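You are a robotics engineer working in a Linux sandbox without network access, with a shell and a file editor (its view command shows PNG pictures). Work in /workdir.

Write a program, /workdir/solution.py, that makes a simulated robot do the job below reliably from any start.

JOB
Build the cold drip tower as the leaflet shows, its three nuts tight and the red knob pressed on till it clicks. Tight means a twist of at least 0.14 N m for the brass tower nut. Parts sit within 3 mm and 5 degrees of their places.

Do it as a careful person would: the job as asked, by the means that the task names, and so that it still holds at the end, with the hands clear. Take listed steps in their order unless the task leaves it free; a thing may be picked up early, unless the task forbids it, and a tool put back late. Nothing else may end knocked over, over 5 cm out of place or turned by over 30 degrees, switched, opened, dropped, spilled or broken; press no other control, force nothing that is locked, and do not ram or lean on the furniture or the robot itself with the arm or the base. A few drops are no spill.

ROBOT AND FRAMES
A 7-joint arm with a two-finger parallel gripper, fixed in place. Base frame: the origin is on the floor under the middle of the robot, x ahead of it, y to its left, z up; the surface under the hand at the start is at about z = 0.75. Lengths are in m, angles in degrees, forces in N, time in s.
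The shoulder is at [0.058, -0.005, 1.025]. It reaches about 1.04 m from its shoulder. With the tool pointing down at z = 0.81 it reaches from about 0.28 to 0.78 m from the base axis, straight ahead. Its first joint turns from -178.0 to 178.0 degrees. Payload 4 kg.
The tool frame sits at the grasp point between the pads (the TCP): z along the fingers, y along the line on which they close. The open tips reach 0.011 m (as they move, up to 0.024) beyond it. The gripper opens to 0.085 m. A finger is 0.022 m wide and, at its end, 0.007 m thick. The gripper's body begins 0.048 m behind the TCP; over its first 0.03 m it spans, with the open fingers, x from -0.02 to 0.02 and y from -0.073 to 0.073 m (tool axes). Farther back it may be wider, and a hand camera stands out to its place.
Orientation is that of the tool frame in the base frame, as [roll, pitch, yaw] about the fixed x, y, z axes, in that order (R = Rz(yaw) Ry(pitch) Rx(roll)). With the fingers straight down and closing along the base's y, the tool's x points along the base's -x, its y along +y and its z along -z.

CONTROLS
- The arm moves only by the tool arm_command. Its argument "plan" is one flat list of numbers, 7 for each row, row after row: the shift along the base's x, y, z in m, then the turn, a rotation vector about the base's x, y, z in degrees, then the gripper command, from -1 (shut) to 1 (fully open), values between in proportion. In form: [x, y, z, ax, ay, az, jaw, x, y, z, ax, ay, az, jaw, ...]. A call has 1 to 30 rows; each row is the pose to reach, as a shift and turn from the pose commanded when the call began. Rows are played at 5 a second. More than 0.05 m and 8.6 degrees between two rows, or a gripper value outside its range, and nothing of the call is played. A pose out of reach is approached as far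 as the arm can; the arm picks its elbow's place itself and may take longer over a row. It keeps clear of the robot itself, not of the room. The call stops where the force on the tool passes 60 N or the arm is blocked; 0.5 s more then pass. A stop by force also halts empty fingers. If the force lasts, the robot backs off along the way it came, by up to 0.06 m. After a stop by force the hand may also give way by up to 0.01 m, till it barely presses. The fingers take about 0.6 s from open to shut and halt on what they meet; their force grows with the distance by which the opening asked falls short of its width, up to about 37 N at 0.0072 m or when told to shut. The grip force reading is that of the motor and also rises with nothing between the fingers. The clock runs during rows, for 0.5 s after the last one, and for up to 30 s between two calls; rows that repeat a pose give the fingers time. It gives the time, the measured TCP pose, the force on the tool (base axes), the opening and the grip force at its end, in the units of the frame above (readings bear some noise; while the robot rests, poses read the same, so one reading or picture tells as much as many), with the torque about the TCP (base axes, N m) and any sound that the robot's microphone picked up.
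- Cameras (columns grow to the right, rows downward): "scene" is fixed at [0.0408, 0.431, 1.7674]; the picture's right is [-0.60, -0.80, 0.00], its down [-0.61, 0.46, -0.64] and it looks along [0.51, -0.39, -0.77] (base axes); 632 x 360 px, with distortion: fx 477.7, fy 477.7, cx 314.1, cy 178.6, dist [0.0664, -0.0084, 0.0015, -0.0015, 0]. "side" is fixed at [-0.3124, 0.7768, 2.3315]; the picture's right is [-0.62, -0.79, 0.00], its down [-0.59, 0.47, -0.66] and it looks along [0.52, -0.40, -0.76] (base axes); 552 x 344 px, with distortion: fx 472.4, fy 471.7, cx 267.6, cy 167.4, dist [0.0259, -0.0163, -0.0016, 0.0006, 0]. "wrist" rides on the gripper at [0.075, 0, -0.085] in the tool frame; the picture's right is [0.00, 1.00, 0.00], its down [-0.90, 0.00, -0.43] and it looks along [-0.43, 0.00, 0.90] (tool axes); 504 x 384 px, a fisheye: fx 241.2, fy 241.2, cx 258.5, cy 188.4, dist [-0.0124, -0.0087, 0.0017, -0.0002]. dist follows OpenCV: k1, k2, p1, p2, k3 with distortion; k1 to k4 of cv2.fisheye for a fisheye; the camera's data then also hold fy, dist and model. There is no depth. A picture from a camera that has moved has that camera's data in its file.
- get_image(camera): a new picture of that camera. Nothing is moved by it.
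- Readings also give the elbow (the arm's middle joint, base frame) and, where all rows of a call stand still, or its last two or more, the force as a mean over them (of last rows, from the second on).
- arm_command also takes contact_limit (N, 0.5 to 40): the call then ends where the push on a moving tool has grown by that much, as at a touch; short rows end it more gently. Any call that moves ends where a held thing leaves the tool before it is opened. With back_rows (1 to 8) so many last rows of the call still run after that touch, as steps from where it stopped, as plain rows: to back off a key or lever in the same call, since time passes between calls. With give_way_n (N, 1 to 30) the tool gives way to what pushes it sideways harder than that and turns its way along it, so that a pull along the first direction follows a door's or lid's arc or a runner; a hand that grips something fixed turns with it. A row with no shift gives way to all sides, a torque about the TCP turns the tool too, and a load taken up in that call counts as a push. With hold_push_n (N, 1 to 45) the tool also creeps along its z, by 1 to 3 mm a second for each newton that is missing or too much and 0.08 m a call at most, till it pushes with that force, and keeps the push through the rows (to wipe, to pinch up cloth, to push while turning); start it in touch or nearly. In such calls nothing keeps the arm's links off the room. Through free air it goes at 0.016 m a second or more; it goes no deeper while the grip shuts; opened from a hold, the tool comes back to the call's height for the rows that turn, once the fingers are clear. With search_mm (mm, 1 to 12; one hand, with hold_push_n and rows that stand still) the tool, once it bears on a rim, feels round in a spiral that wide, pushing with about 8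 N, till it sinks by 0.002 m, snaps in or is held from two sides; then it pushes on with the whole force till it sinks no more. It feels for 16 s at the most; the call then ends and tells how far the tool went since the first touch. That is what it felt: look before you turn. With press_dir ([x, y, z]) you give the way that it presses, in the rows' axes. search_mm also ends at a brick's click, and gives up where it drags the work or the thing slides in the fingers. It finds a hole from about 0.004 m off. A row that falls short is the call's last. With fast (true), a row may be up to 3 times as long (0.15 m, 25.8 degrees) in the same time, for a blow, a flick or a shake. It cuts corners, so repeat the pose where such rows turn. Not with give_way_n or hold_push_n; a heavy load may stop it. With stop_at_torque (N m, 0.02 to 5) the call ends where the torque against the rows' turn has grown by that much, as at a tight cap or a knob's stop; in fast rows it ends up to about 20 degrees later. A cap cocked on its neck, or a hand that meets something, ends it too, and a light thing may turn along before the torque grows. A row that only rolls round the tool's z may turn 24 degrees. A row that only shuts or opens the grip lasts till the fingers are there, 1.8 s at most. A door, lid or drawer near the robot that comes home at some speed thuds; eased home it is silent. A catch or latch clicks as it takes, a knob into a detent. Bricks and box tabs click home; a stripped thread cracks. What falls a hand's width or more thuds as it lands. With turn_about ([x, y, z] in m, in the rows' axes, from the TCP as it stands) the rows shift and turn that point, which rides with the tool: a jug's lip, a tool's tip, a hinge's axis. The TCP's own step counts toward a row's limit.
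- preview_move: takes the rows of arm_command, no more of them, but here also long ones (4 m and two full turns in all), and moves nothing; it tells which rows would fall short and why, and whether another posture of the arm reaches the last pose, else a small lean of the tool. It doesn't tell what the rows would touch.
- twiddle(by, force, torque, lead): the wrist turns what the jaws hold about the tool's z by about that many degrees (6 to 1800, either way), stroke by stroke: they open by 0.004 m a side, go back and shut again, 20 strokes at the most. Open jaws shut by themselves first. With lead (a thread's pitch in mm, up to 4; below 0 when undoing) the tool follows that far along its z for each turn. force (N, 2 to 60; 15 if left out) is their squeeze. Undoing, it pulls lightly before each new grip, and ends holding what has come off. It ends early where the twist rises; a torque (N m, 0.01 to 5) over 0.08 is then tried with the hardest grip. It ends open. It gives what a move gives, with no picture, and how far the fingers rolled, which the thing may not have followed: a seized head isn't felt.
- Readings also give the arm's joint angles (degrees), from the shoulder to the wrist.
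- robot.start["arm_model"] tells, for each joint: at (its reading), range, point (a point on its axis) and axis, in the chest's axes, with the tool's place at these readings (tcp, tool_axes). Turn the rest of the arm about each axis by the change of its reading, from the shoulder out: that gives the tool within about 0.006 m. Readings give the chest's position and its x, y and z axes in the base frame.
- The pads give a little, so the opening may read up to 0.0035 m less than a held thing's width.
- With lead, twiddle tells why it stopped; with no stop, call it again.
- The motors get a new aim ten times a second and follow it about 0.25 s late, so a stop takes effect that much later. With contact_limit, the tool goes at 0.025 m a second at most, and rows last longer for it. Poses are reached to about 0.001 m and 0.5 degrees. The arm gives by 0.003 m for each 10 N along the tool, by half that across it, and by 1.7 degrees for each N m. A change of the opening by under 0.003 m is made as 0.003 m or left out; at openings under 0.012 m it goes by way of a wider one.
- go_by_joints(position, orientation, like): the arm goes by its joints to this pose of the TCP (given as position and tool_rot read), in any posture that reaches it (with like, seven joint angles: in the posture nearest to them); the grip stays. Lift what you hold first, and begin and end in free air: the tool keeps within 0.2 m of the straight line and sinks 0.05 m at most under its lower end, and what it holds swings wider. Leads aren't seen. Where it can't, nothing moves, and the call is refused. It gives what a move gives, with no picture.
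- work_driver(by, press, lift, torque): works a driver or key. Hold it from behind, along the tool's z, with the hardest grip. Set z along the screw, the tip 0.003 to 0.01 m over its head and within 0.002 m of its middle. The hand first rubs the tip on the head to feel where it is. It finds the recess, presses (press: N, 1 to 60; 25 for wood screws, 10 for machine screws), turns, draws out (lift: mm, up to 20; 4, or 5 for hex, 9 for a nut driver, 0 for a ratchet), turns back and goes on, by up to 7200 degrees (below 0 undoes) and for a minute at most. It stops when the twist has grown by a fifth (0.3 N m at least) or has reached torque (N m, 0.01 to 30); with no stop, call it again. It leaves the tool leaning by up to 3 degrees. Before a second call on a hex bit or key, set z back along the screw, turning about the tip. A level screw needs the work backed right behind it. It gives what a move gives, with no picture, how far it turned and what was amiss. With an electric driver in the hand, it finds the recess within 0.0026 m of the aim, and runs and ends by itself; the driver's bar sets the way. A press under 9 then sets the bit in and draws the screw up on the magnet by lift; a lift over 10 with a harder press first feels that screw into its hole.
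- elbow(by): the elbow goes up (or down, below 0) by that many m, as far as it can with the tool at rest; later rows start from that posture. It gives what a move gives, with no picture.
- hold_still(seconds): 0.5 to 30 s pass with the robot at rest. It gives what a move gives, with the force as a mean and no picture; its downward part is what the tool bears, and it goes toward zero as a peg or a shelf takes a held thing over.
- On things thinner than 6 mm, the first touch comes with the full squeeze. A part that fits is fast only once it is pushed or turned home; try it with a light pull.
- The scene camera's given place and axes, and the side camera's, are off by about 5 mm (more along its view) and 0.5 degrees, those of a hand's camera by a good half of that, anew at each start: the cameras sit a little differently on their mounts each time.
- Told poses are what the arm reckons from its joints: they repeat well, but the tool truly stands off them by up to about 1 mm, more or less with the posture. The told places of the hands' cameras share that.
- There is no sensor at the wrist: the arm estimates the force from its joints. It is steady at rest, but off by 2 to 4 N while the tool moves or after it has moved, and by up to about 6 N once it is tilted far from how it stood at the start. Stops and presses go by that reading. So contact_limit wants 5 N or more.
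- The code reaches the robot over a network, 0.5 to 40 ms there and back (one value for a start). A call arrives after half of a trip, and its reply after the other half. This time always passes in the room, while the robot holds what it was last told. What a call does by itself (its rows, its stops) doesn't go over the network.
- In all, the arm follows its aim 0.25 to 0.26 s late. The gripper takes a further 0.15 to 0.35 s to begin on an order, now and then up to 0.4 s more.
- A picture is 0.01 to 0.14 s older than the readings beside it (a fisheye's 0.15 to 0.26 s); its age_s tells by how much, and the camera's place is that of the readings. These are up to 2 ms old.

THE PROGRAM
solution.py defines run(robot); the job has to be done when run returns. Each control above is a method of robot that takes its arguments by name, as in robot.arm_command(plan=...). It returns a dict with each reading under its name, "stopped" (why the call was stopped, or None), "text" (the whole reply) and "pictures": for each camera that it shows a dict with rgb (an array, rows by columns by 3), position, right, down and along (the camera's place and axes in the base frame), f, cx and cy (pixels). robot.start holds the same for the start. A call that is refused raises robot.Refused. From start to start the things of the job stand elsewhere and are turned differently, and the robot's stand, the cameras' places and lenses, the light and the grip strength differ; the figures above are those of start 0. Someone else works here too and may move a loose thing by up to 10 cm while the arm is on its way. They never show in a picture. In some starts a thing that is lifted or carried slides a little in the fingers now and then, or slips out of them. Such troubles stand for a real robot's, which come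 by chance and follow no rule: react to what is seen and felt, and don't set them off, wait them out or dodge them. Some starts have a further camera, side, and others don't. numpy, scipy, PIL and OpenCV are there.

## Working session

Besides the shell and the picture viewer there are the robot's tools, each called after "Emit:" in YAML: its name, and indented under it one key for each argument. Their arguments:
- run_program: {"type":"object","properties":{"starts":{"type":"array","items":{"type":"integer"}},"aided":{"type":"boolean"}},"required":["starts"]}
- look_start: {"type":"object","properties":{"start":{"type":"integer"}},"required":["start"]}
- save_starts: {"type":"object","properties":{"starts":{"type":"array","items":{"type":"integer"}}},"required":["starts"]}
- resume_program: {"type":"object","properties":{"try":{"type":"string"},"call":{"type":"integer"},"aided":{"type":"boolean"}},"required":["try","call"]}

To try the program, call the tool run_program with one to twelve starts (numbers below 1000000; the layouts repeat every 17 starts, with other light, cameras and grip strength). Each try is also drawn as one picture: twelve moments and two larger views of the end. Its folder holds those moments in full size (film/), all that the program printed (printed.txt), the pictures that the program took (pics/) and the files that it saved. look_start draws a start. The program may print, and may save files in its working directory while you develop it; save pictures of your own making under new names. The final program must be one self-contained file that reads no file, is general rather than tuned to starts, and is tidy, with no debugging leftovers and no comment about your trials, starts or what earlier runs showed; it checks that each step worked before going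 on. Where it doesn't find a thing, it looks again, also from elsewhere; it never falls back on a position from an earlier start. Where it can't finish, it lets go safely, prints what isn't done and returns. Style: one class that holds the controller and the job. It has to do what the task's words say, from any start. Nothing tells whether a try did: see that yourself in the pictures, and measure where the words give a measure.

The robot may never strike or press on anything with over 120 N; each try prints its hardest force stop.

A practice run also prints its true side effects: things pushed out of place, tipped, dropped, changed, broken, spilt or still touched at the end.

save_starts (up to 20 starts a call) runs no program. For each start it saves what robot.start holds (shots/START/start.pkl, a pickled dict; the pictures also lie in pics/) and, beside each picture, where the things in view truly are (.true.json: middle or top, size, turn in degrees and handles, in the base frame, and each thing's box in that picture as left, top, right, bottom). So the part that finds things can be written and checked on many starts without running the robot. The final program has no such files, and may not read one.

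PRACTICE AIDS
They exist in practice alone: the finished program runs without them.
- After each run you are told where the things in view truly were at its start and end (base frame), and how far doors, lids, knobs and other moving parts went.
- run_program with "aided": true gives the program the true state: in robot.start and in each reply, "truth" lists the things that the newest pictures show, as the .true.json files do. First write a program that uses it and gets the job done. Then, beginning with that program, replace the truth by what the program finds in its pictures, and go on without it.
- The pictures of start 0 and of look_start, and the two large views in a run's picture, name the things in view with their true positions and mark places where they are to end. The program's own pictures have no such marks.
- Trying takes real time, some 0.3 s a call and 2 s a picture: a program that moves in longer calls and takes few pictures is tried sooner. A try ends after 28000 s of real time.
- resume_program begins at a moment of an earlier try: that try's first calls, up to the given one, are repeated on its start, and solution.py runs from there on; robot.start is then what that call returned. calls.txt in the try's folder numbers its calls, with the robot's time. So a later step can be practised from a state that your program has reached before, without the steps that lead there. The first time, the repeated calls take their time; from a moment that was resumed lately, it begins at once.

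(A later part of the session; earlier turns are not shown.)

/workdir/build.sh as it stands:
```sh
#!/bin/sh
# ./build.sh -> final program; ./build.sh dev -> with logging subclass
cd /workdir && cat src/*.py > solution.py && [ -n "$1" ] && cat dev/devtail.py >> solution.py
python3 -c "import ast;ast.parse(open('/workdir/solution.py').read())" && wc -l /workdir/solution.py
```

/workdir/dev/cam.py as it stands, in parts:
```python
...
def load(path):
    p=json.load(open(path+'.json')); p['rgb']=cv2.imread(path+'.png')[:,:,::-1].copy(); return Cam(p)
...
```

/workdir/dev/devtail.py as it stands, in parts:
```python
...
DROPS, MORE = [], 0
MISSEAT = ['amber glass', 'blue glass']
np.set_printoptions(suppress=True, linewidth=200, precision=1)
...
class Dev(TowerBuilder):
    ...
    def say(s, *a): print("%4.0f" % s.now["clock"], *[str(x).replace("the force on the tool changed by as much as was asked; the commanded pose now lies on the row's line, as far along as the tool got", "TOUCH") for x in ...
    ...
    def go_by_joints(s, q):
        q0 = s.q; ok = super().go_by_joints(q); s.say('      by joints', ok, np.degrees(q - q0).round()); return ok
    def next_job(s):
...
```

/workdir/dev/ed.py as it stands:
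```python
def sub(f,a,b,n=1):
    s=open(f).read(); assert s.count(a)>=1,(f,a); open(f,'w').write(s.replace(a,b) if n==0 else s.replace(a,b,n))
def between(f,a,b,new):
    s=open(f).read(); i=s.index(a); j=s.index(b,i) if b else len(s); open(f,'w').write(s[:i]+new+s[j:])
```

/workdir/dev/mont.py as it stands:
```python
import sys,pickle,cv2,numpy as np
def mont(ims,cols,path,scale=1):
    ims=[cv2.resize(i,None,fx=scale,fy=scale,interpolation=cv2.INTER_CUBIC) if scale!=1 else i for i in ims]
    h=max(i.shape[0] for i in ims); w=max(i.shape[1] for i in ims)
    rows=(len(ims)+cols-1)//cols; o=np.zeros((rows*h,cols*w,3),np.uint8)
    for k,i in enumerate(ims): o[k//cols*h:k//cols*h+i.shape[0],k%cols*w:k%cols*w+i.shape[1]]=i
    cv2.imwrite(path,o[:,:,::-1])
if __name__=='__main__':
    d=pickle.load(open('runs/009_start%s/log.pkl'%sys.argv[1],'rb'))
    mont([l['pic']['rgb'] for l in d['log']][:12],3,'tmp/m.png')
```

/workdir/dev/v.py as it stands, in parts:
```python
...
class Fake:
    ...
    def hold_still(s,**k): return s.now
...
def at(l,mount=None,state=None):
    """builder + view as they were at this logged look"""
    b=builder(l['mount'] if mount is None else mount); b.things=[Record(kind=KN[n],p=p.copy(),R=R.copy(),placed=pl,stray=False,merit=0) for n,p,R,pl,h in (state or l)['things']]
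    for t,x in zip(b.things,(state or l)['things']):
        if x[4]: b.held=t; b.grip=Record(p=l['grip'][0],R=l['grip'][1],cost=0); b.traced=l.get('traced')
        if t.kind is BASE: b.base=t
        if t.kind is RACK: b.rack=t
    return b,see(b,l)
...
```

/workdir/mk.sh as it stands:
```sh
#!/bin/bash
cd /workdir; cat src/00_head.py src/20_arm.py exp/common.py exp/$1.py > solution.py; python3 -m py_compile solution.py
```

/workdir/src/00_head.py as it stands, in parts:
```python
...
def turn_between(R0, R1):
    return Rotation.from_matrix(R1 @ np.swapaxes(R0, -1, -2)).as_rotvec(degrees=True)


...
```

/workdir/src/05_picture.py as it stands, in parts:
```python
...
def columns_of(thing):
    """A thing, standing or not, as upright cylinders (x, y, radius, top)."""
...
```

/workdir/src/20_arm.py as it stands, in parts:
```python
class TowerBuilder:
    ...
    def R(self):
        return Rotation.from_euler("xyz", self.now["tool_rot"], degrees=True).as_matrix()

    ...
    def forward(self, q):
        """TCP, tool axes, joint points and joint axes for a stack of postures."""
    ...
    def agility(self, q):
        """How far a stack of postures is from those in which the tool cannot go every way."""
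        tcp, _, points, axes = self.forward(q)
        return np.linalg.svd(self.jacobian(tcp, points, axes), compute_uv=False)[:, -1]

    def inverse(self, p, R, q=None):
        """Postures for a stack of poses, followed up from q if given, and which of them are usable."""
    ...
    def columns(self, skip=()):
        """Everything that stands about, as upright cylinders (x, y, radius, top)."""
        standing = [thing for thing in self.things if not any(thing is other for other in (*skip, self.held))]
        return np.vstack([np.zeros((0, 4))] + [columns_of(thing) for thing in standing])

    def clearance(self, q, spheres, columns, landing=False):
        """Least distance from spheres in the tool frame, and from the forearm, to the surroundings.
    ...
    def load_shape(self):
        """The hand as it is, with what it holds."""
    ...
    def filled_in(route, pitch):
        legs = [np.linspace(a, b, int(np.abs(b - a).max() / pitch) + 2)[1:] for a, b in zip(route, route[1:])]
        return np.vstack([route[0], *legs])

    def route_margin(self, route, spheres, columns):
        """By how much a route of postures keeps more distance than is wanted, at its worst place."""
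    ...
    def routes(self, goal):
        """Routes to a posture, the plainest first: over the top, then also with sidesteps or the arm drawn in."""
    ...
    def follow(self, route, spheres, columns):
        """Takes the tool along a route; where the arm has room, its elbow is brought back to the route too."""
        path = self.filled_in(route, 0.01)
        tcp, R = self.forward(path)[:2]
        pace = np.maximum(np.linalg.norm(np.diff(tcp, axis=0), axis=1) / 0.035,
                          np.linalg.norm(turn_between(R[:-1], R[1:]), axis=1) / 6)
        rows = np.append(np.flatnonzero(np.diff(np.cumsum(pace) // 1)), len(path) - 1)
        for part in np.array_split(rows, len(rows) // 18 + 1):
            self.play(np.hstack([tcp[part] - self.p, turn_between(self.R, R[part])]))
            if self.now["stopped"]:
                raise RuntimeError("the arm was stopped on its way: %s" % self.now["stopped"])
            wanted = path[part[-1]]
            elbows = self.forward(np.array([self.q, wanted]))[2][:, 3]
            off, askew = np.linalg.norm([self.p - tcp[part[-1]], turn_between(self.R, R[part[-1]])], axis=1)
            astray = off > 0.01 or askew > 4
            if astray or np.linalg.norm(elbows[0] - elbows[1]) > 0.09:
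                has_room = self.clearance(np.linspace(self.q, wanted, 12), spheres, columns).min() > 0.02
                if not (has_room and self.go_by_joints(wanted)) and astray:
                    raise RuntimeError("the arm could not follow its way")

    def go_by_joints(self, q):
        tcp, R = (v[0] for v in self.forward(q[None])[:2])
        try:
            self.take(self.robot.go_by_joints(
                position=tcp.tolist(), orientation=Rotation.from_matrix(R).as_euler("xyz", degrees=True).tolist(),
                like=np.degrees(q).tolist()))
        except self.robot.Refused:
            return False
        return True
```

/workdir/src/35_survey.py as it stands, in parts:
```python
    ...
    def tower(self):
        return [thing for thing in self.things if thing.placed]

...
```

```bash
cd /workdir && cat > dev/t94.py <<'E'
from v import *
ls=pickle.load(open('/workdir/tmp/hit.pkl','rb'))
b,v=at(ls[102]); b.room=b.room*0+1
goal=np.radians(ls[103]['q']); sp,co=b.load_shape(),b.columns()
print('start gap',b.clearance(b.q[None],sp,co),'goal gap',b.clearance(goal[None],sp,co))
best=(-1,None)
for i,route in enumerate(b.routes(goal)):
    m=b.route_margin(route,sp,co)
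    if m>best[0]: best=(m,route); print(i,round(m*1e3,1))
    if m>=0: break
path=b.filled_in(best[1],.08); tcp,R=b.forward(path)[:2]
for q,p,r,g,a in zip(path,tcp,R,b.clearance(path,sp,co),b.agility(path)): print(np.degrees(q).round(),(p*1e3).round(),r[:,2].round(2),round(g*1e3,1),round(a,3))
q0=goal-np.radians([41,-37,88,2,68,-97,-88]); path=np.linspace(q0,goal,24); tcp,R=b.forward(path)[:2]; print('by joints')
for q,p,r,g in zip(path,tcp,R,b.clearance(path,sp,co)): print(np.degrees(q).round(),(p*1e3).round(),r[:,2].round(2),round(g*1e3,1))
E
cd dev; python3 t94.py; grep -n "def hand_shape" -B3 -A32 ../src/*.py | cut -d- -f3- | cut -c1-140
```

```text
start gap [0.04] goal gap [0.11]
0 -4.8
2 -4.6
5 -3.9
16 -3.8
29 -2.5
159 -2.5
[  3.  26.  38.  91.  20.  56. -77.] [ 457. -347. 1032.] [-0.08 -0.57 -0.82] 41.7 0.103
[  0.  26.  37.  90.  24.  51. -77.] [ 469. -384. 1047.] [-0.03 -0.63 -0.78] 40.2 0.098
[ -3.  26.  36.  89.  27.  46. -78.] [ 479. -419. 1064.] [ 0.02 -0.68 -0.73] 43.9 0.092
[ -6.  27.  35.  88.  31.  42. -78.] [ 488. -451. 1083.] [ 0.06 -0.73 -0.68] 313.8 0.086
[ -9.  27.  34.  87.  35.  37. -79.] [ 496. -481. 1102.] [ 0.11 -0.77 -0.62] 332.0 0.08
[-12.  27.  33.  86.  39.  33. -79.] [ 504. -509. 1121.] [ 0.16 -0.81 -0.57] 350.9 0.073
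[-15.  27.  33.  85.  42.  28. -79.] [ 510. -535. 1141.] [ 0.2  -0.83 -0.51] 370.3 0.065
[-18.  27.  32.  84.  46.  24. -80.] [ 516. -557. 1160.] [ 0.25 -0.85 -0.46] 389.6 0.057
[-20.  28.  31.  83.  50.  19. -80.] [ 521. -577. 1178.] [ 0.29 -0.87 -0.41] 408.4 0.049
[-23.  28.  30.  82.  54.  14. -80.] [ 525. -595. 1196.] [ 0.34 -0.87 -0.36] 426.4 0.041
[-26.  28.  29.  81.  57.  10. -81.] [ 529. -611. 1211.] [ 0.38 -0.87 -0.32] 437.5 0.033
[-29.  28.  28.  80.  61.   5. -81.] [ 531. -624. 1225.] [ 0.43 -0.86 -0.28] 447.5 0.026
[-32.  28.  27.  79.  65.   1. -81.] [ 532. -635. 1237.] [ 0.47 -0.85 -0.25] 456.4 0.02
[-35.  29.  26.  78.  69.  -4. -82.] [ 532. -644. 1247.] [ 0.52 -0.83 -0.23] 464.0 0.016
[-38.  29.  26.  77.  72.  -8. -82.] [ 531. -651. 1254.] [ 0.56 -0.8  -0.21] 470.0 0.017
[-41.  29.  25.  76.  76. -13. -82.] [ 529. -657. 1260.] [ 0.6  -0.78 -0.2 ] 474.0 0.022
[-44.  29.  24.  75.  80. -17. -83.] [ 525. -661. 1262.] [ 0.63 -0.75 -0.2 ] 476.5 0.029
[-47.  29.  23.  74.  84. -22. -83.] [ 519. -664. 1263.] [ 0.67 -0.71 -0.21] 477.4 0.037
[-50.  30.  22.  73.  87. -27. -83.] [ 511. -665. 1260.] [ 0.7  -0.68 -0.23] 476.9 0.044
[-53.  30.  21.  72.  91. -31. -84.] [ 502. -665. 1256.] [ 0.72 -0.64 -0.25] 475.0 0.052
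[-56.  30.  20.  71.  95. -36. -84.] [ 490. -665. 1250.] [ 0.74 -0.61 -0.28] 471.9 0.06
[-59.  30.  19.  70.  99. -40. -85.] [ 476. -663. 1242.] [ 0.76 -0.57 -0.31] 467.7 0.067
[-62.  30.  19.  69. 102. -45. -85.] [ 460. -660. 1232.] [ 0.77 -0.53 -0.36] 457.9 0.074
[-65.  31.  18.  68. 106. -49. -85.] [ 442. -656. 1221.] [ 0.77 -0.49 -0.4 ] 446.3 0.079
[-67.  31.  17.  67. 110. -54. -86.] [ 421. -651. 1209.] [ 0.77 -0.45 -0.45] 434.2 0.084
[-70.  31.  16.  66. 113. -58. -86.] [ 397. -645. 1197.] [ 0.76 -0.41 -0.5 ] 421.7 0.087
[-73.  31.  15.  65. 117. -63. -86.] [ 372. -638. 1184.] [ 0.75 -0.37 -0.55] 409.4 0.09
[-76.  31.  14.  64. 121. -68. -87.] [ 344. -629. 1171.] [ 0.73 -0.32 -0.6 ] 397.5 0.091
[-79.  32.  13.  63. 125. -72. -87.] [ 315. -619. 1159.] [ 0.71 -0.28 -0.65] 386.4 0.092
[-82.  32.  12.  62. 128. -77. -87.] [ 283. -607. 1147.] [ 0.68 -0.23 -0.7 ] 376.4 0.093
[-85.  32.  12.  61. 132. -81. -88.] [ 250. -593. 1137.] [ 0.64 -0.18 -0.74] 367.8 0.093
[-88.  32.  11.  60. 136. -86. -88.] [ 217. -578. 1127.] [ 0.61 -0.13 -0.78] 361.1 0.094
[-91.  32.  10.  59. 140. -90. -88.] [ 182. -561. 1120.] [ 0.57 -0.08 -0.82] 355.8 0.095
[-91.  33.  10.  62. 140. -88. -86.] [ 182. -561. 1100.] [ 0.57 -0.08 -0.82] 336.1 0.098
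[-91.  33.  10.  65. 139. -85. -84.] [ 182. -561. 1080.] [ 0.57 -0.08 -0.82] 316.1 0.101
[-91.  34.   9.  68. 139. -82. -82.] [ 182. -561. 1060.] [ 0.57 -0.08 -0.82] 248.7 0.104
[-91.  34.   9.  71. 139. -80. -80.] [ 182. -561. 1041.] [ 0.57 -0.08 -0.82] 245.1 0.106
[-91.  35.   9.  73. 138. -77. -78.] [ 182. -561. 1021.] [ 0.57 -0.08 -0.82] 243.1 0.107
[-91.  36.   9.  75. 138. -75. -76.] [ 182. -561. 1001.] [ 0.57 -0.08 -0.82] 236.6 0.108
[-90.  36.   8.  79. 137. -71. -75.] [ 193. -553.  981.] [ 0.57 -0.08 -0.82] 216.8 0.11
[-89.  36.   8.  83. 136. -67. -73.] [ 204. -543.  961.] [ 0.57 -0.08 -0.82] 196.9 0.111
[-88.  35.   7.  87. 135. -64. -72.] [ 219. -533.  948.] [ 0.57 -0.08 -0.82] 183.8 0.111
[-87.  35.   6.  90. 134. -60. -71.] [ 234. -522.  935.] [ 0.57 -0.08 -0.82] 170.5 0.109
[-85.  35.   6.  94. 133. -57. -70.] [ 246. -509.  921.] [ 0.57 -0.08 -0.82] 157.1 0.107
[-84.  35.   4.  97. 131. -53. -68.] [ 262. -500.  908.] [ 0.57 -0.08 -0.82] 141.3 0.103
[-83.  35.   3.  99. 129. -50. -67.] [ 276. -488.  895.] [ 0.57 -0.08 -0.82] 123.8 0.098
[-82.  35.   2. 102. 127. -47. -65.] [ 289. -476.  882.] [ 0.57 -0.08 -0.82] 109.5 0.093
by joints
[-123.   72.  -86.  100.   59.   50.   23.] [ 295. -472.  871.] [ 0.57 -0.05 -0.82] 103.8
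[-121.   71.  -82.  100.   62.   46.   19.] [ 300. -489.  858.] [ 0.55 -0.11 -0.83] 84.6
[-119.   69.  -78.  100.   65.   42.   15.] [ 304. -504.  848.] [ 0.53 -0.16 -0.83] 67.7
[-118.   68.  -74.  101.   68.   38.   11.] [ 308. -519.  840.] [ 0.52 -0.21 -0.83] 53.7
[-116.   66.  -70.  101.   71.   34.    7.] [ 312. -533.  833.] [ 0.51 -0.25 -0.82] 43.0
[-114.   64.  -67.  101.   74.   29.    3.] [ 315. -545.  829.] [ 0.5  -0.29 -0.81] 35.9
[-112.   63.  -63.  101.   77.   25.   -0.] [ 319. -556.  826.] [ 0.5  -0.33 -0.8 ] 32.4
[-110.   61.  -59.  101.   80.   21.   -4.] [ 322. -565.  825.] [ 0.5  -0.36 -0.79] 31.8
[-109.   60.  -55.  101.   83.   17.   -8.] [ 326. -573.  826.] [ 0.51 -0.38 -0.77] 32.8
[-107.   58.  -51.  101.   86.   12.  -12.] [ 330. -578.  827.] [ 0.52 -0.4  -0.76] 34.3
[-105.   56.  -47.  101.   89.    8.  -16.] [ 333. -581.  829.] [ 0.53 -0.41 -0.74] 35.5
[-103.   55.  -44.  101.   92.    4.  -19.] [ 337. -583.  832.] [ 0.54 -0.42 -0.73] 36.8
[-102.   53.  -40.  101.   95.   -0.  -23.] [ 340. -582.  835.] [ 0.56 -0.41 -0.72] 37.9
[-100.   51.  -36.  101.   98.   -4.  -27.] [ 342. -580.  838.] [ 0.57 -0.4  -0.71] 38.8
[-98.  50. -32. 102. 101.  -9. -31.] [ 343. -576.  842.] [ 0.59 -0.39 -0.71] 39.7
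[-96.  48. -28. 102. 104. -13. -35.] [ 343. -570.  845.] [ 0.6  -0.37 -0.71] 41.0
[-94.  47. -24. 102. 107. -17. -39.] [ 342. -562.  849.] [ 0.61 -0.34 -0.71] 42.8
[-93.  45. -21. 102. 110. -21. -42.] [ 340. -553.  853.] [ 0.62 -0.31 -0.72] 45.6
[-91.  43. -17. 102. 113. -26. -46.] [ 335. -542.  857.] [ 0.62 -0.28 -0.73] 49.7
[-89.  42. -13. 102. 116. -30. -50.] [ 330. -531.  861.] [ 0.62 -0.24 -0.75] 56.3
[-87.  40.  -9. 102. 119. -34. -54.] [ 322. -518.  865.] [ 0.62 -0.2  -0.76] 65.9
[-85.  39.  -5. 102. 121. -38. -58.] [ 313. -505.  870.] [ 0.6  -0.16 -0.78] 78.5
[-84.  37.  -2. 102. 124. -42. -62.] [ 302. -491.  875.] [ 0.59 -0.12 -0.8 ] 98.1
[-82.  35.   2. 102. 127. -47. -65.] [ 289. -476.  882.] [ 0.57 -0.08 -0.82] 109.5
    return np.sqrt(0.05715 ** 2 - (width / 2 - 0.0049) ** 2) - 0.032


../src/00_head.py:89:def hand_shape(width):
    """The hand at this opening as spheres in the tool frame."""
    half, tip = width / 2 / MM, tip_reach(width) / MM
    knee = (half + 26, tip - 48)
    root = (np.interp(half, [0, 9.5, 31], [57, 60, 64]), np.interp(half, [0, 9.5, 31, 42.5], [-66, -72, -85, -92]))
    finger = np.vstack([
        balls((-11, half, tip - 38), (11, half + 7, tip), 3.5),
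        link((half + 9, tip - 23), (half + 9, tip - 38), 11, 4.5),
        link((half + 8, tip - 46), knee, 13.5, 6.5),
        link(knee, root, 13.5, 6.5),
        link(root, (34, -92), 13.5, 7),
        link((half + 8, tip - 52), (13, -84), 19.5, 6)])
    body = np.vstack([
        balls((-20, -22, -49), (20, 22, -80), 8),
        balls((-30, -42, -80), (30, 42, -106), 13),
        balls((-55, -16, -86), (-30, 16, -122), 7),
        balls((33, -45, -150), (72, 45, -172), 11),
        [(82, y, -101, 16) for y in (-4, 4)],
        [(x, y, z, 8) for x, z in np.linspace((37, -123), (72, -108), 5) for y in (-6, 6)],
        [(0, 0, z, 38.5) for z in range(-122, -240, -16)],
        [(0, 0, z, 48) for z in range(-250, -340, -22)]])
    return np.vstack([finger, finger * [1, -1, 1, 1], body]) * MM
```

```bash
cd /workdir && cat > dev/t95.py <<'E'
from v import *
ls=pickle.load(open('/workdir/tmp/hit.pkl','rb'))
b,v=at(ls[102]); b.room=b.room*0+1
goal=np.radians(ls[103]['q']); sp,co=b.load_shape(),b.columns()
for k in (29,159):
    route=list(b.routes(goal))[k]
    path = b.filled_in(route, 0.01); tcp, R = b.forward(path)[:2]
    pace = np.maximum(np.linalg.norm(np.diff(tcp, axis=0), axis=1) / 0.035, np.linalg.norm(turn_between(R[:-1], R[1:]), axis=1) / 6)
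    rows = np.append(np.flatnonzero(np.diff(np.cumsum(pace) // 1)), len(path) - 1)
    q=b.q[None]; print(len(rows))
    for i in rows:
        q=b.inverse(tcp[[i]],R[[i]],q)[0]; e=b.forward(np.array([q[0],path[i]]))[2][:,3]
        print(np.degrees(q[0]).round(),np.degrees(path[i]).round(),'dev %.2f'%np.linalg.norm(e[0]-e[1]),'gap %.0f plan %.0f'%(b.clearance(q,sp,co)[0]*1e3,b.clearance(path[[i]],sp,co)[0]*1e3))
    break
E
cd dev; python3 t95.py; cd ..; cat runs/0[34]*/dev.txt | grep "by joints" | awk '{gsub(/[\[\]]/," "); m=0; for(i=5;i<=11;i++){v=$i<0?-$i:$i; if(i==7)m=v}; print int(m/15)*15}' | sort -n | uniq -c
```

```text
35
[  2.  26.  39.  90.  21.  52. -77.] [  1.  26.  37.  90.  22.  53. -77.] dev 0.00 gap 44 plan 44
[  1.  27.  40.  89.  23.  48. -76.] [ -1.  26.  36.  89.  26.  49. -78.] dev 0.01 gap 43 plan 43
[ -1.  27.  41.  88.  25.  44. -75.] [ -4.  27.  36.  88.  29.  45. -78.] dev 0.01 gap 50 plan 50
[ -2.  28.  41.  87.  27.  39. -75.] [ -6.  27.  35.  87.  32.  41. -79.] dev 0.02 gap 320 plan 320
[ -4.  29.  42.  86.  29.  34. -74.] [ -9.  27.  34.  86.  36.  36. -79.] dev 0.02 gap 339 plan 339
[ -6.  29.  43.  85.  30.  29. -73.] [-12.  27.  33.  85.  40.  31. -80.] dev 0.02 gap 358 plan 358
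[ -9.  30.  43.  84.  32.  23. -71.] [-15.  28.  32.  84.  44.  26. -80.] dev 0.03 gap 381 plan 381
[-12.  30.  42.  83.  33.  17. -69.] [-19.  28.  31.  82.  49.  21. -81.] dev 0.03 gap 405 plan 405
[-16.  30.  41.  81.  34.  11. -66.] [-22.  28.  30.  81.  53.  15. -81.] dev 0.03 gap 428 plan 428
[-22.  30.  37.  79.  35.   5. -62.] [-27.  29.  29.  79.  59.   8. -82.] dev 0.02 gap 445 plan 445
[-29.  30.  30.  78.  38.   1. -57.] [-31.  29.  27.  77.  64.   2. -83.] dev 0.01 gap 458 plan 458
[-40.  29.  17.  76.  42.  -2. -52.] [-35.  30.  26.  76.  70.  -5. -83.] dev 0.02 gap 470 plan 470
[-54.  29.  -1.  73.  51.  -3. -49.] [-39.  30.  25.  74.  75. -12. -84.] dev 0.05 gap 477 plan 477
[-74.  33. -30.  71.  65.   2. -44.] [-44.  31.  23.  72.  82. -19. -85.] dev 0.11 gap 481 plan 481
[-88.  41. -58.  68.  68.  11. -27.] [-48.  31.  22.  70.  87. -26. -86.] dev 0.18 gap 481 plan 481
[-95.  49. -75.  66.  65.  21.  -7.] [-53.  32.  21.  69.  93. -34. -86.] dev 0.23 gap 477 plan 477
[-99.  55. -86.  65.  61.  30.   8.] [-58.  32.  19.  67.  99. -41. -87.] dev 0.25 gap 468 plan 470
[-101.   58.  -92.   63.   58.   38.   18.] [-62.  32.  18.  65. 105. -48. -88.] dev 0.26 gap 449 plan 454
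[-103.   60.  -96.   61.   55.   46.   26.] [-66.  33.  17.  63. 110. -54. -89.] dev 0.26 gap 437 plan 437
[-105.   60.  -98.   60.   52.   53.   31.] [-69.  33.  15.  62. 115. -60. -89.] dev 0.26 gap 421 plan 421
[-107.   61.  -99.   59.   50.   59.   35.] [-73.  34.  14.  61. 119. -65. -90.] dev 0.26 gap 406 plan 406
[-109.   61. -100.   57.   49.   66.   38.] [-76.  34.  13.  59. 123. -70. -90.] dev 0.26 gap 393 plan 393
[-111.   61. -100.   56.   47.   71.   40.] [-79.  34.  13.  58. 127. -75. -91.] dev 0.25 gap 382 plan 382
[-113.   61. -100.   55.   46.   76.   41.] [-81.  34.  12.  57. 130. -79. -91.] dev 0.25 gap 373 plan 373
[-115.   61. -100.   54.   45.   82.   43.] [-84.  35.  11.  56. 134. -84. -92.] dev 0.24 gap 365 plan 365
[-116.   60.  -99.   53.   44.   87.   44.] [-87.  35.  10.  55. 137. -88. -92.] dev 0.24 gap 359 plan 359
[-118.   61.  -99.   55.   44.   88.   44.] [-88.  35.  10.  57. 139. -88. -91.] dev 0.24 gap 339 plan 339
[-120.   64.  -98.   61.   45.   84.   43.] [-88.  36.   9.  63. 139. -83. -87.] dev 0.26 gap 304 plan 304
[-121.   66.  -97.   65.   47.   80.   43.] [-88.  37.   9.  67. 139. -79. -84.] dev 0.28 gap 224 plan 224
[-123.   69.  -96.   70.   49.   76.   42.] [-88.  38.   9.  72. 138. -74. -80.] dev 0.29 gap 220 plan 220
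[-124.   71.  -95.   76.   50.   71.   40.] [-87.  38.   8.  78. 137. -69. -77.] dev 0.31 gap 204 plan 204
[-125.   72.  -93.   83.   52.   66.   36.] [-86.  37.   7.  85. 135. -63. -74.] dev 0.33 gap 181 plan 181
[-125.   72.  -92.   89.   54.   61.   32.] [-84.  36.   6.  91. 133. -58. -72.] dev 0.34 gap 156 plan 156
[-125.   72.  -90.   95.   57.   56.   27.] [-83.  36.   4.  97. 130. -52. -69.] dev 0.34 gap 129 plan 129
[-124.   72.  -87.  101.   60.   51.   22.] [-82.  35.   2. 102. 127. -47. -65.] dev 0.34 gap 110 plan 110
     38 0
     73 15
    647 30
    659 45
    113 60
     64 75
     22 90
     26 105
     17 120
      2 135
```

```bash
cd /workdir && cat > dev/t96.py <<'E'
import glob,re,numpy as np
rows=[]
for f in sorted(glob.glob('/workdir/runs/0[34]*/dev.txt')):
    r=f.split('/')[-2]
    try: C=[l.split() for l in open(f.replace('dev.txt','calls.txt')) if l[0].isdigit()]
    except Exception: continue
    G=[(float(b[1]),float(b[1])-float(a[1])) for a,b in zip(C,C[1:]) if b[3]=='go_by_joints']
    for l in open(f):
        m=re.match(r'\s*(\d+)\s+by joints True \[(.*)\]',l)
        if m:
            d=np.abs(np.array(m[2].split(),float)); g=[x for x in G if abs(x[0]-int(m[1]))<=.6]
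            if g: rows.append((d.max(),g[0][1],r,m[1],m[2]))
a=np.array([x[:2] for x in rows]); print(len(a))
for lo in range(0,200,10):
    s=a[(a[:,0]>=lo)&(a[:,0]<lo+10),1]
    if len(s): print(lo,len(s),np.percentile(s,[0,10,50,90,100]).round(1))
k=np.median((a[:,1]-.6)/a[:,0]); print(k)
for x in sorted(rows,key=lambda x:-(x[1]-.6-k*x[0]))[:12]: print(x)
print([x for x in rows if x[2]=='049_start10' and x[3]=='799'])
E
python3 dev/t96.py
```

```text
1593
10 2 [1.3 1.3 1.4 1.5 1.5]
20 46 [1.6 1.9 2.  2.2 2.3]
30 330 [2.  2.1 2.3 2.5 3.4]
40 369 [2.3 2.5 2.7 2.9 3.7]
50 373 [ 2.8  2.9  3.1  3.4 24.3]
60 202 [3.2 3.4 3.6 4.1 7.9]
70 72 [3.7 3.8 3.9 4.4 5.2]
80 36 [4.1 4.5 5.5 7.4 9.5]
90 43 [ 4.6  4.8  5.7  7.6 10.1]
100 23 [5.7 6.1 6.9 8.1 9. ]
110 24 [ 5.6  6.1  7.1 10.4 11.9]
120 8 [ 6.4  6.5  7.6  9.9 10. ]
130 7 [6.8 6.8 7.1 8.4 8.7]
140 1 [9.1 9.1 9.1 9.1 9.1]
150 3 [12.2 12.9 15.5 15.5 15.5]
160 9 [10.3 10.7 11.8 15.2 15.8]
170 12 [10.7 10.9 13.4 16.5 18. ]
180 27 [ 9.9 10.6 12.4 15.9 18.8]
190 6 [12.1 12.6 14.7 15.4 15.6]
0.047058823529411764
(np.float64(55.0), 24.299999999999955, '039_start64', '972', '-54.   5. -31.  -1.  46.  28. -55.')
(np.float64(183.0), 18.799999999999955, '033_start1', '577', '-136.   51.  -38.   -1.   97.  183. -108.')
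(np.float64(170.0), 18.0, '033_start1', '536', ' -57.  -33. -131.   -2. -107. -170.  127.')
(np.float64(189.0), 17.40000000000009, '048_start102', '1314', ' -29.  -22. -119.   -2.  -90. -189.  141.')
(np.float64(173.0), 16.59999999999991, '048_start10', '1601', '-124.   40.  -59.   -1.  119. -173. -132.')
(np.float64(152.0), 15.5, '049_start102', '170', '-127.   50.  -89.   -2.  137.  152. -143.')
(np.float64(153.0), 15.5, '040_start102', '175', '-127.   50.  -89.   -1.  137.  153. -143.')
(np.float64(165.0), 15.800000000000011, '040_start64', '442', '-119.   40.  -86.   -1.  148.  165. -145.')
(np.float64(161.0), 15.099999999999909, '048_start54', '2320', '-159.  142.  -31.   -1.   39.  161.  -43.')
(np.float64(185.0), 16.09999999999991, '048_start54', '3732', '-139.   52.  -43.   -1.   98.  185. -113.')
(np.float64(175.0), 15.600000000000364, '048_start102', '3211', ' -40.  -24. -118.   -2.  -99. -175.  137.')
(np.float64(188.0), 15.799999999999955, '035_start1', '616', '-137.   46.  -37.   -1.  100.  188. -107.')
[(np.float64(97.0), 7.300000000000068, '049_start10', '799', ' 41. -37.  88.   2.  68. -97. -88.')]
```

```bash
cd /workdir && cat > solution.py <<'E'
def run(robot):
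    print(robot.start['text'])
    robot.hold_still(seconds=0.5)
E
```

```text
(no output)
```

Emit:
resume_program:
  try: "049_start10"
  call: 522
  aided: true

```text
start 10: the program ran to its end; ended at 792 s after 1 calls; force stops 0; side effects: none; picture: runs/050_start10/film.png
truly, at the start (base frame, m): tower base middle [0.484, -0.436, 0.877], turned -128.0 degrees; wooden pillar middle [0.608, -0.149, 0.81], turned -157.0 degrees; wooden pillar middle [0.628, -0.197, 0.81], turned -157.0 degrees; wooden pillar middle [0.561, -0.168, 0.81], turned -157.0 degrees; ring shelf middle [0.697, -0.055, 0.756], turned 34.0 degrees; wooden pillar middle [0.582, -0.216, 0.81], turned -157.0 degrees; wooden pillar middle [0.515, -0.188, 0.81], turned -157.0 degrees; wooden pillar middle [0.535, -0.236, 0.81], turned -157.0 degrees; ring shelf middle [0.802, -0.331, 0.756], turned 0.0 degrees; banded carafe middle [0.319, -0.492, 0.785], turned -124.0 degrees; carafe funnel middle [0.164, -0.629, 0.758], turned 166.0 degrees; amber grounds glass middle [0.326, -0.708, 0.781], turned -104.0 degrees; steel filter middle [0.339, -0.602, 0.777], turned -121.0 degrees; spreader dish middle [0.027, -0.639, 0.757], turned 107.0 degrees; blue water glass middle [0.232, -0.767, 0.789], turned 167.0 degrees; valve needle middle [0.481, -0.23, 0.812], turned -157.0 degrees
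truly, at the end (base frame, m): tower base middle [0.477, -0.388, 0.877], turned -108.0 degrees; wooden pillar middle [0.465, -0.328, 0.816], turned 154.0 degrees; wooden pillar middle [0.627, -0.197, 0.81], turned -157.0 degrees; wooden pillar middle [0.431, -0.43, 0.816], turned -149.0 degrees; ring shelf middle [0.475, -0.373, 0.872], turned 12.0 degrees; wooden pillar middle [0.581, -0.217, 0.81], turned -157.0 degrees; wooden pillar middle [0.536, -0.408, 0.816], turned 157.0 degrees; wooden pillar middle [0.535, -0.236, 0.81], turned -157.0 degrees; ring shelf middle [0.802, -0.331, 0.756], turned 0.0 degrees; banded carafe middle [0.479, -0.39, 0.801], turned -143.0 degrees; carafe funnel middle [0.479, -0.391, 0.837], turned 168.0 degrees; amber grounds glass middle [0.48, -0.38, 0.903], turned -146.0 degrees; steel filter middle [0.339, -0.602, 0.777], turned -121.0 degrees; spreader dish middle [0.027, -0.639, 0.757], turned 107.0 degrees; blue water glass middle [0.232, -0.767, 0.789], turned 167.0 degrees; valve needle middle [0.481, -0.231, 0.812], turned -157.0 degrees
clock: 791.4
position: [0.2869, -0.4773, 0.8833]
tool_rot: [180.0, -35.1, -7.7]
ft_force: [0.1, 0.9, 0.1]
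moment: [0.12, 0.26, -0.29]
opening: 0.0851
grasp_force: 0.1
joint angles: [-124.4, 72.3, -87.9, 100.5, 60.4, 51.6, 22.1]
elbow: [-0.1749, -0.3228, 1.159]
joints allow a turn about the tool's z of: [290.0, -160.0]
chest position: [0.0, 0.0, 1.0249]
chest axes: [[1.0, 0.0, 0.0], [0.0, 1.0, 0.0], [0.0, 0.0, 1.0]]
```

```bash
cd /workdir && ./build.sh
```

```text
1813 /workdir/solution.py
```

```bash
cd /workdir && cat > dev/t97.py <<'E'
from v import *
ls=pickle.load(open('/workdir/tmp/hit.pkl','rb'))
b,v=at(ls[102]); sp=b.load_shape(); co=np.vstack([columns_of(t) for t in b.tower()])
path=np.linspace(np.radians([-124.4, 72.3, -87.9, 100.5, 60.4, 51.6, 22.1]),np.radians(ls[103]['q']),13); tcp,R,J,_=b.forward(path)
for q,p,r,j in zip(path,tcp,R,J):
    c=np.vstack([p+sp[:,:3]@r.T,j[3]+np.linspace(0,1,8)[:,None]*(j[5]-j[3])]); rad=np.r_[sp[:,3],np.full(8,.055)]
    out=np.hypot(c[:,None,0]-co[:,0],c[:,None,1]-co[:,1])-co[:,2]; over=c[:,None,2]-co[:,3]
    g=(np.where((out>0)&(over>0),np.hypot(out,over),np.maximum(out,over))-rad[:,None]).min()
    print((p*1e3).round(),'gap to tower %.0f'%(g*1e3))
E
cd dev; python3 t97.py; cd ..; cat runs/0[34]*/dev.txt | grep -c "by joints False"; grep "by joints False" runs/0[34]*/dev.txt | head
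```

```text
[ 287. -477.  884.] gap to tower 112
[ 297. -508.  861.] gap to tower 103
[ 306. -535.  845.] gap to tower 104
[ 314. -557.  836.] gap to tower 101
[ 322. -573.  833.] gap to tower 101
[ 330. -582.  834.] gap to tower 100
[ 337. -584.  838.] gap to tower 97
[ 342. -579.  843.] gap to tower 93
[ 343. -568.  849.] gap to tower 88
[ 339. -551.  855.] gap to tower 87
[ 328. -529.  862.] gap to tower 86
[ 312. -504.  870.] gap to tower 91
[ 289. -476.  882.] gap to tower 110
68
runs/030_start55/dev.txt:   8       by joints False [-38.  11. -14.  -1. -21.  -9.  23.]
runs/030_start58/dev.txt: 404       by joints False [  0. -33. -32.  -0.  54. -47. -38.]
runs/030_start64/dev.txt: 415       by joints False [ -73.   13.  -41.   -1.   95.   59. -103.]
runs/030_start64/dev.txt: 418       by joints False [-119.   39.  -87.   -2.  149.  164. -145.]
runs/030_start67/dev.txt: 467       by joints False [-42. -19. -89.  -2. -72. -76. 107.]
runs/033_start1/dev.txt: 555       by joints False [-45.   2. -15.  -1.   2.  28. -18.]
runs/033_start1/dev.txt: 844       by joints False [-46.   2. -15.  -1.   0.  29. -18.]
runs/033_start1/dev.txt:1181       by joints False [-47.   2. -15.  -1.   1.  30. -18.]
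runs/033_start1/dev.txt:1261       by joints False [-48.   1. -10.  -0.  -1. -36. -17.]
runs/033_start1/dev.txt:1493       by joints False [ -52.  -39. -139.   -1. -110. -200.  120.]
```

```bash
cd /workdir && cat > /tmp/e.py <<'E'
import sys; sys.path.insert(0,'dev')
from ed import *
sub('src/20_arm.py','''                has_room = self.clearance(np.linspace(self.q, wanted, 12), spheres, columns).min() > 0.02
                if not (has_room and self.go_by_joints(wanted)) and astray:
                    raise RuntimeError("the arm could not follow its way")

    def go_by_joints(self, q):
''','''                way = np.linspace(self.q, wanted, 13)
                if not (self.clearance(way, spheres, columns).min() > 0.02 and self.swing_along(way)) and astray:
                    raise RuntimeError("the arm could not follow its way")

    def swing_along(self, way):
        """Goes by the joints along evenly spaced postures, or else stays; tells which.

        Where the tool would dip or swing wide it goes in stages, lest the arm pick a detour of its own."""
        tcp = self.forward(way)[0]
        dip = tcp[[0, -1], 2].min() - tcp[:, 2].min()
        bulge = np.linalg.norm(tcp - np.linspace(tcp[0], tcp[-1], len(way)), axis=1).max()
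        stages = np.linspace(way[0], way[-1], 5 if dip > 0.035 or bulge > 0.16 else 2)
        for done, q in enumerate(stages[1:]):
            if not self.go_by_joints(q):
                if not all(map(self.go_by_joints, stages[:done][::-1])):
                    raise RuntimeError("the arm could not change its posture")
                return False
        return True

    def go_by_joints(self, q):
''')
sub('src/20_arm.py','''        except self.robot.Refused:
            return False
        return True''','''        except self.robot.Refused:
            return False
        if self.now["stopped"]:
            raise RuntimeError("the arm was stopped on its way: %s" % self.now["stopped"])
        return True''')
sub('dev/devtail.py',"MISSEAT = ['amber glass', 'blue glass']","MISSEAT = []")
sub('dev/devtail.py',"np.degrees(q - q0).round()); return ok","np.degrees(q - q0).round(), 'miss', np.degrees(s.q - q).round(), 'q6 %.0f' % np.degrees(q[5]), 'z %.3f' % s.p[2]); return ok\n    def swing_along(s, way):\n        s.say('      SWING', np.degrees(way[-1] - way[0]).round()); return super().swing_along(way)")
E
python3 /tmp/e.py; grep -h -B1 "by joints True" runs/0[34]*/dev.txt | grep ">" | cut -c6-110 | sed 's/[0-9]\+/N/g' | cut -c1-70 | sort | uniq -c | sort -rn | head; ./build.sh; awk 'length>120' solution.py; ./build.sh dev
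```

```text
      7       > out of reach, approached as far as the arm can: row N (row N: 
      7       > hardest press of base, trunk or arm so far: N N tcp [ N.N -N.N
      3       > hardest press of base, trunk or arm so far: N N tcp [N.N   N.N
      3       > hardest press of base, trunk or arm so far: N N tcp [  N.N -N.
      2       > stopped in row N: TOUCH tcp [ N.N -N.N  N.N] F [-N.N  N.N  N.N
      2       > hardest press of base, trunk or arm so far: N N tcp [N.N  N.N 
      2       > hardest press of base, trunk or arm so far: N N tcp [N.N  N.  
      2       > hardest press of base, trunk or arm so far: N N tcp [ N.N  N.N
      1       > heard: crash, thud | 'crash, thud' tcp [ N.N -N.N N.N] F [-N.N
      1       > hardest press of base, trunk or arm so far: N N tcp [ N.  -N. 
1830 /workdir/solution.py
2018 /workdir/solution.py
```

```bash
cd /workdir && for f in $(grep -l "hardest press" runs/*/dev.txt); do echo "== $f"; grep -m1 -B4 "hardest press" $f | cut -c1-260; done; grep -h "crash" runs/*/dev.txt | wc -l; grep -l "crash" runs/*/dev.txt
```

```text
== runs/029_start47/dev.txt
1016    FALLEN found True merit 0.54 yaw 32 [ 663.5 -131.9  758.4] tilt 16.8 
1016    mount [-0.7 -0.3 -0.1 -1.4  3.2 -1.4] base 0.426 pill 0.67 pill 0.63 pill 0.63 pill 0.61 pill 0.60 pill 0.56 need 0.35 shel 0.86 shel 0.84 dish 0.95 funn 0.89 lid 0.77 ambe 0.71 blue 0.66 cara 0.51 knob 0.68 nut 0.68 nut 0.64 filt 0.56 nut 0.54
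1016 PICK knob [ 466.3 -400.1] lean 60 gap 6.5 [ -20.   76.    0.   43.   46.  101. -133.] real 893 call 587
1031    #146 confirm knob 1 agree 0.69 moved [-0.4  0.8] -0.0 
1034       > the forearm leant on something, up to 42 N | hardest press of base, trunk or arm so far: 35 N | stopped in row 6: the arm was blocked (forearm on something outside) tcp [ 481.9 -387.9  776.4] F [-0.5 -0.8 -0.9] w35.6
== runs/033_start5/dev.txt
1052    #157 confirm nut 1 agree 0.69 moved [-0.2  0.1] -0.0 
1055    #158 confirm nut 1 agree 0.68 moved [-0.4  0.2] 0.0 
1060       gripped  traced 32 grip-plan [-0.1  0.3 -0.5]
1061       #160 lifted agree 0.61 
1067       > the forearm leant on something, up to 57 N | hardest press of base, trunk or arm so far: 55 N | stopped in row 7: the arm was blocked (forearm on something outside) foot [ -51.9 -506.8  887.6] F [-2.5  0.3 -1.6] w22.1
2
runs/048_start102/dev.txt
runs/048_start54/dev.txt
```

Emit:
run_program:
  starts: [102,64,67,58]
  aided: true

```text
start 102: the program ran to its end; ended at 1458 s after 1088 calls; force stops 0; side effects: none; picture: runs/051_start102/film.png
truly, at the start (base frame, m): tower base middle [0.655, -0.029, 0.877], turned -90.0 degrees; wooden pillar middle [0.491, 0.281, 0.81], turned -86.0 degrees; wooden pillar middle [0.543, 0.285, 0.81], turned -86.0 degrees; wooden pillar middle [0.495, 0.232, 0.81], turned -86.0 degrees; ring shelf middle [0.709, 0.169, 0.756], turned 1.0 degrees; wooden pillar middle [0.546, 0.235, 0.81], turned -86.0 degrees; wooden pillar middle [0.498, 0.182, 0.81], turned -86.0 degrees; wooden pillar middle [0.55, 0.185, 0.81], turned -86.0 degrees; ring shelf middle [0.883, 0.308, 0.756], turned -64.0 degrees; banded carafe middle [0.804, 0.046, 0.785],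 turned 158.0 degrees; carafe funnel middle [0.446, -0.01, 0.758], turned 152.0 degrees; amber grounds glass middle [0.502, -0.301, 0.781], turned -12.0 degrees; steel filter middle [0.378, -0.431, 0.777], turned -137.0 degrees; spreader dish middle [0.492, -0.166, 0.757], turned -172.0 degrees; blue water glass middle [0.723, -0.485, 0.789], turned 110.0 degrees; valve needle middle [0.527, 0.136, 0.812], turned -86.0 degrees
truly, at the end (base frame, m): tower base middle [0.628, -0.062, 0.877], turned -101.0 degrees; wooden pillar middle [0.689, -0.074, 0.816], turned -16.0 degrees; wooden pillar middle [0.587, -0.109, 0.816], turned -71.0 degrees; wooden pillar middle [0.607, -0.004, 0.816], turned -112.0 degrees; ring shelf middle [0.623, -0.047, 0.872], turned 19.0 degrees; wooden pillar middle [0.607, -0.004, 0.928], turned -157.0 degrees; wooden pillar middle [0.587, -0.109, 0.928], turned -169.0 degrees; wooden pillar middle [0.689, -0.073, 0.928], turned 26.0 degrees; ring shelf middle [0.643, -0.066, 0.984], turned -100.0 degrees; banded carafe middle [0.628, -0.061, 0.801], turned 15.0 degrees; carafe funnel middle [0.629, -0.061, 0.837], turned -159.0 degrees; amber grounds glass middle [0.628, -0.062, 0.895], turned 17.0 degrees; steel filter middle [0.628, -0.062, 0.895], turned -92.0 degrees; spreader dish middle [0.628, -0.062, 0.93], turned -163.0 degrees; blue water glass middle [0.629, -0.062, 1.009], turned 169.0 degrees; valve needle middle [0.629, -0.062, 1.024], turned -61.0 degrees
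Mishap: stopped in row 10: the held thing left the tool; the commanded pose is now the measured one
Mishap: stopped in row 1: the held thing left the tool; the commanded pose is now the measured one
The tower is built.

start 64: the program ran to its end; ended at 1523 s after 1079 calls; force stops 0; side effects: none; picture: runs/051_start64/film.png
truly, at the start (base frame, m): tower base middle [0.487, -0.002, 0.877], turned 0.0 degrees; wooden pillar middle [0.423, 0.268, 0.81], turned -78.0 degrees; wooden pillar middle [0.474, 0.279, 0.81], turned -78.0 degrees; wooden pillar middle [0.433, 0.219, 0.81], turned -78.0 degrees; ring shelf middle [0.398, 0.429, 0.756], turned -98.0 degrees; wooden pillar middle [0.484, 0.23, 0.81], turned -78.0 degrees; wooden pillar middle [0.443, 0.17, 0.81], turned -78.0 degrees; wooden pillar middle [0.494, 0.181, 0.81], turned -78.0 degrees; ring shelf middle [0.792, 0.229, 0.756], turned 21.0 degrees; banded carafe middle [0.731, -0.12, 0.785], turned -57.0 degrees; carafe funnel middle [0.564, -0.205, 0.758], turned -97.0 degrees; amber grounds glass middle [0.466, -0.27, 0.781], turned 125.0 degrees; steel filter middle [0.554, -0.483, 0.777], turned 108.0 degrees; spreader dish middle [0.573, -0.344, 0.757], turned 30.0 degrees; blue water glass middle [0.696, -0.427, 0.789], turned -74.0 degrees; valve needle middle [0.479, 0.129, 0.812], turned -78.0 degrees
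truly, at the end (base frame, m): tower base middle [0.488, -0.002, 0.877], turned 1.0 degrees; wooden pillar middle [0.542, -0.033, 0.816], turned -25.0 degrees; wooden pillar middle [0.435, -0.034, 0.816], turned -133.0 degrees; wooden pillar middle [0.488, 0.06, 0.816], turned -97.0 degrees; ring shelf middle [0.502, -0.01, 0.872], turned -119.0 degrees; wooden pillar middle [0.541, -0.032, 0.928], turned -73.0 degrees; wooden pillar middle [0.434, -0.034, 0.928], turned -88.0 degrees; wooden pillar middle [0.487, 0.06, 0.928], turned -102.0 degrees; ring shelf middle [0.487, 0.013, 0.984], turned 0.0 degrees; banded carafe middle [0.489, -0.001, 0.801], turned -68.0 degrees; carafe funnel middle [0.489, -0.001, 0.837], turned -91.0 degrees; amber grounds glass middle [0.49, -0.002, 0.895], turned 133.0 degrees; steel filter middle [0.489, -0.001, 0.895], turned -177.0 degrees; spreader dish middle [0.49, -0.002, 0.93], turned 35.0 degrees; blue water glass middle [0.487, -0.003, 1.009], turned -45.0 degrees; valve needle middle [0.487, -0.003, 1.024], turned -139.0 degrees
Mishap: the carafe is not where it was seen
Mishap: the arm could not follow its way
Mishap: the arm could not follow its way
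Mishap: the arm could not follow its way
Mishap: stopped in row 10: the held thing left the tool; the commanded pose is now the measured one
Mishap: the fingers did not close on the lid
Mishap: the lid does not stand where it was put
Traceback (most recent call last):
  File "solution.py", line 2016, in run
    try: lay(d) if LAY else d.work()
                            ~~~~~~^^
  File "solution.py", line 1816, in work
    self.free_hand()
    ~~~~~~~~~~~~~~^^
  File "solution.py", line 1972, in free_hand
    if s.surveys > 6: raise KeyboardError
                      ^^^^^^^^^^^^^^^^^^^
<run_path>.KeyboardError

start 67: the program ran to its end; ended at 1176 s after 905 calls; force stops 0; side effects: none; picture: runs/051_start67/film.png
truly, at the start (base frame, m): tower base middle [0.463, -0.414, 0.877], turned -135.0 degrees; wooden pillar middle [0.64, -0.175, 0.81], turned -162.0 degrees; wooden pillar middle [0.656, -0.224, 0.81], turned -162.0 degrees; wooden pillar middle [0.592, -0.19, 0.81], turned -162.0 degrees; ring shelf middle [0.597, 0.062, 0.756], turned -117.0 degrees; wooden pillar middle [0.608, -0.24, 0.81], turned -162.0 degrees; wooden pillar middle [0.545, -0.206, 0.81], turned -162.0 degrees; wooden pillar middle [0.561, -0.255, 0.81], turned -162.0 degrees; ring shelf middle [0.749, -0.34, 0.756], turned -145.0 degrees; banded carafe middle [0.148, -0.358, 0.785], turned 159.0 degrees; carafe funnel middle [0.268, -0.592, 0.758], turned -164.0 degrees; amber grounds glass middle [0.395, -0.563, 0.781], turned -72.0 degrees; steel filter middle [0.238, -0.801, 0.777], turned 16.0 degrees; spreader dish middle [0.236, -0.435, 0.757], turned -170.0 degrees; blue water glass middle [0.224, -0.681, 0.789], turned 133.0 degrees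; valve needle middle [0.507, -0.245, 0.812], turned -162.0 degrees
truly, at the end (base frame, m): tower base middle [0.463, -0.414, 0.877], turned -135.0 degrees; wooden pillar middle [0.479, -0.354, 0.816], turned -162.0 degrees; wooden pillar middle [0.507, -0.458, 0.928], turned 128.0 degrees; wooden pillar middle [0.403, -0.43, 0.816], turned -167.0 degrees; ring shelf middle [0.474, -0.425, 0.872], turned -135.0 degrees; wooden pillar middle [0.404, -0.431, 0.928], turned 128.0 degrees; wooden pillar middle [0.507, -0.458, 0.816], turned 109.0 degrees; wooden pillar middle [0.479, -0.354, 0.928], turned 138.0 degrees; ring shelf middle [0.448, -0.418, 0.984], turned 105.0 degrees; banded carafe middle [0.464, -0.414, 0.801], turned 130.0 degrees; carafe funnel middle [0.464, -0.413, 0.837], turned -79.0 degrees; amber grounds glass middle [0.464, -0.415, 0.895], turned -58.0 degrees; steel filter middle [0.464, -0.414, 0.895], turned -24.0 degrees; spreader dish middle [0.463, -0.414, 0.93], turned 170.0 degrees; blue water glass middle [0.464, -0.414, 1.009], turned 118.0 degrees; valve needle middle [0.464, -0.414, 1.024], turned 139.0 degrees
Mishap: the filter is not where it was seen
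The tower is built.

start 58: the program ran to its end; ended at 1252 s after 919 calls; force stops 0; side effects: none; picture: runs/051_start58/film.png
truly, at the start (base frame, m): tower base middle [0.609, -0.391, 0.877], turned -42.0 degrees; wooden pillar middle [0.529, -0.09, 0.81], turned -157.0 degrees; wooden pillar middle [0.55, -0.138, 0.81], turned -157.0 degrees; wooden pillar middle [0.483, -0.11, 0.81], turned -157.0 degrees; ring shelf middle [0.607, -0.004, 0.756], turned -35.0 degrees; wooden pillar middle [0.504, -0.158, 0.81], turned -157.0 degrees; wooden pillar middle [0.437, -0.129, 0.81], turned -157.0 degrees; wooden pillar middle [0.457, -0.177, 0.81], turned -157.0 degrees; ring shelf middle [0.757, -0.223, 0.756], turned -116.0 degrees; banded carafe middle [0.343, -0.389, 0.785], turned 117.0 degrees; carafe funnel middle [0.153, -0.613, 0.758], turned -10.0 degrees; amber grounds glass middle [0.029, -0.549, 0.781], turned 117.0 degrees; steel filter middle [0.289, -0.503, 0.777], turned -89.0 degrees; spreader dish middle [0.147, -0.408, 0.757], turned -104.0 degrees; blue water glass middle [0.076, -0.723, 0.789], turned -135.0 degrees; valve needle middle [0.403, -0.172, 0.812], turned -157.0 degrees
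truly, at the end (base frame, m): tower base middle [0.522, -0.341, 0.877], turned -67.0 degrees; wooden pillar middle [0.472, -0.303, 0.816], turned -125.0 degrees; wooden pillar middle [0.579, -0.317, 0.928], turned 179.0 degrees; wooden pillar middle [0.514, -0.403, 0.816], turned -121.0 degrees; ring shelf middle [0.537, -0.335, 0.872], turned -68.0 degrees; wooden pillar middle [0.514, -0.402, 0.928], turned 150.0 degrees; wooden pillar middle [0.58, -0.317, 0.816], turned -163.0 degrees; wooden pillar middle [0.473, -0.303, 0.928], turned 145.0 degrees; ring shelf middle [0.521, -0.356, 0.984], turned 173.0 degrees; banded carafe middle [0.523, -0.342, 0.801], turned 140.0 degrees; carafe funnel middle [0.523, -0.342, 0.837], turned 37.0 degrees; amber grounds glass middle [0.522, -0.34, 0.895], turned -131.0 degrees; steel filter middle [0.521, -0.341, 0.895], turned -61.0 degrees; spreader dish middle [0.522, -0.341, 0.93], turned -61.0 degrees; blue water glass middle [0.523, -0.341, 1.009], turned -83.0 degrees; valve needle middle [0.523, -0.341, 1.024], turned -171.0 degrees
The tower is built.
```

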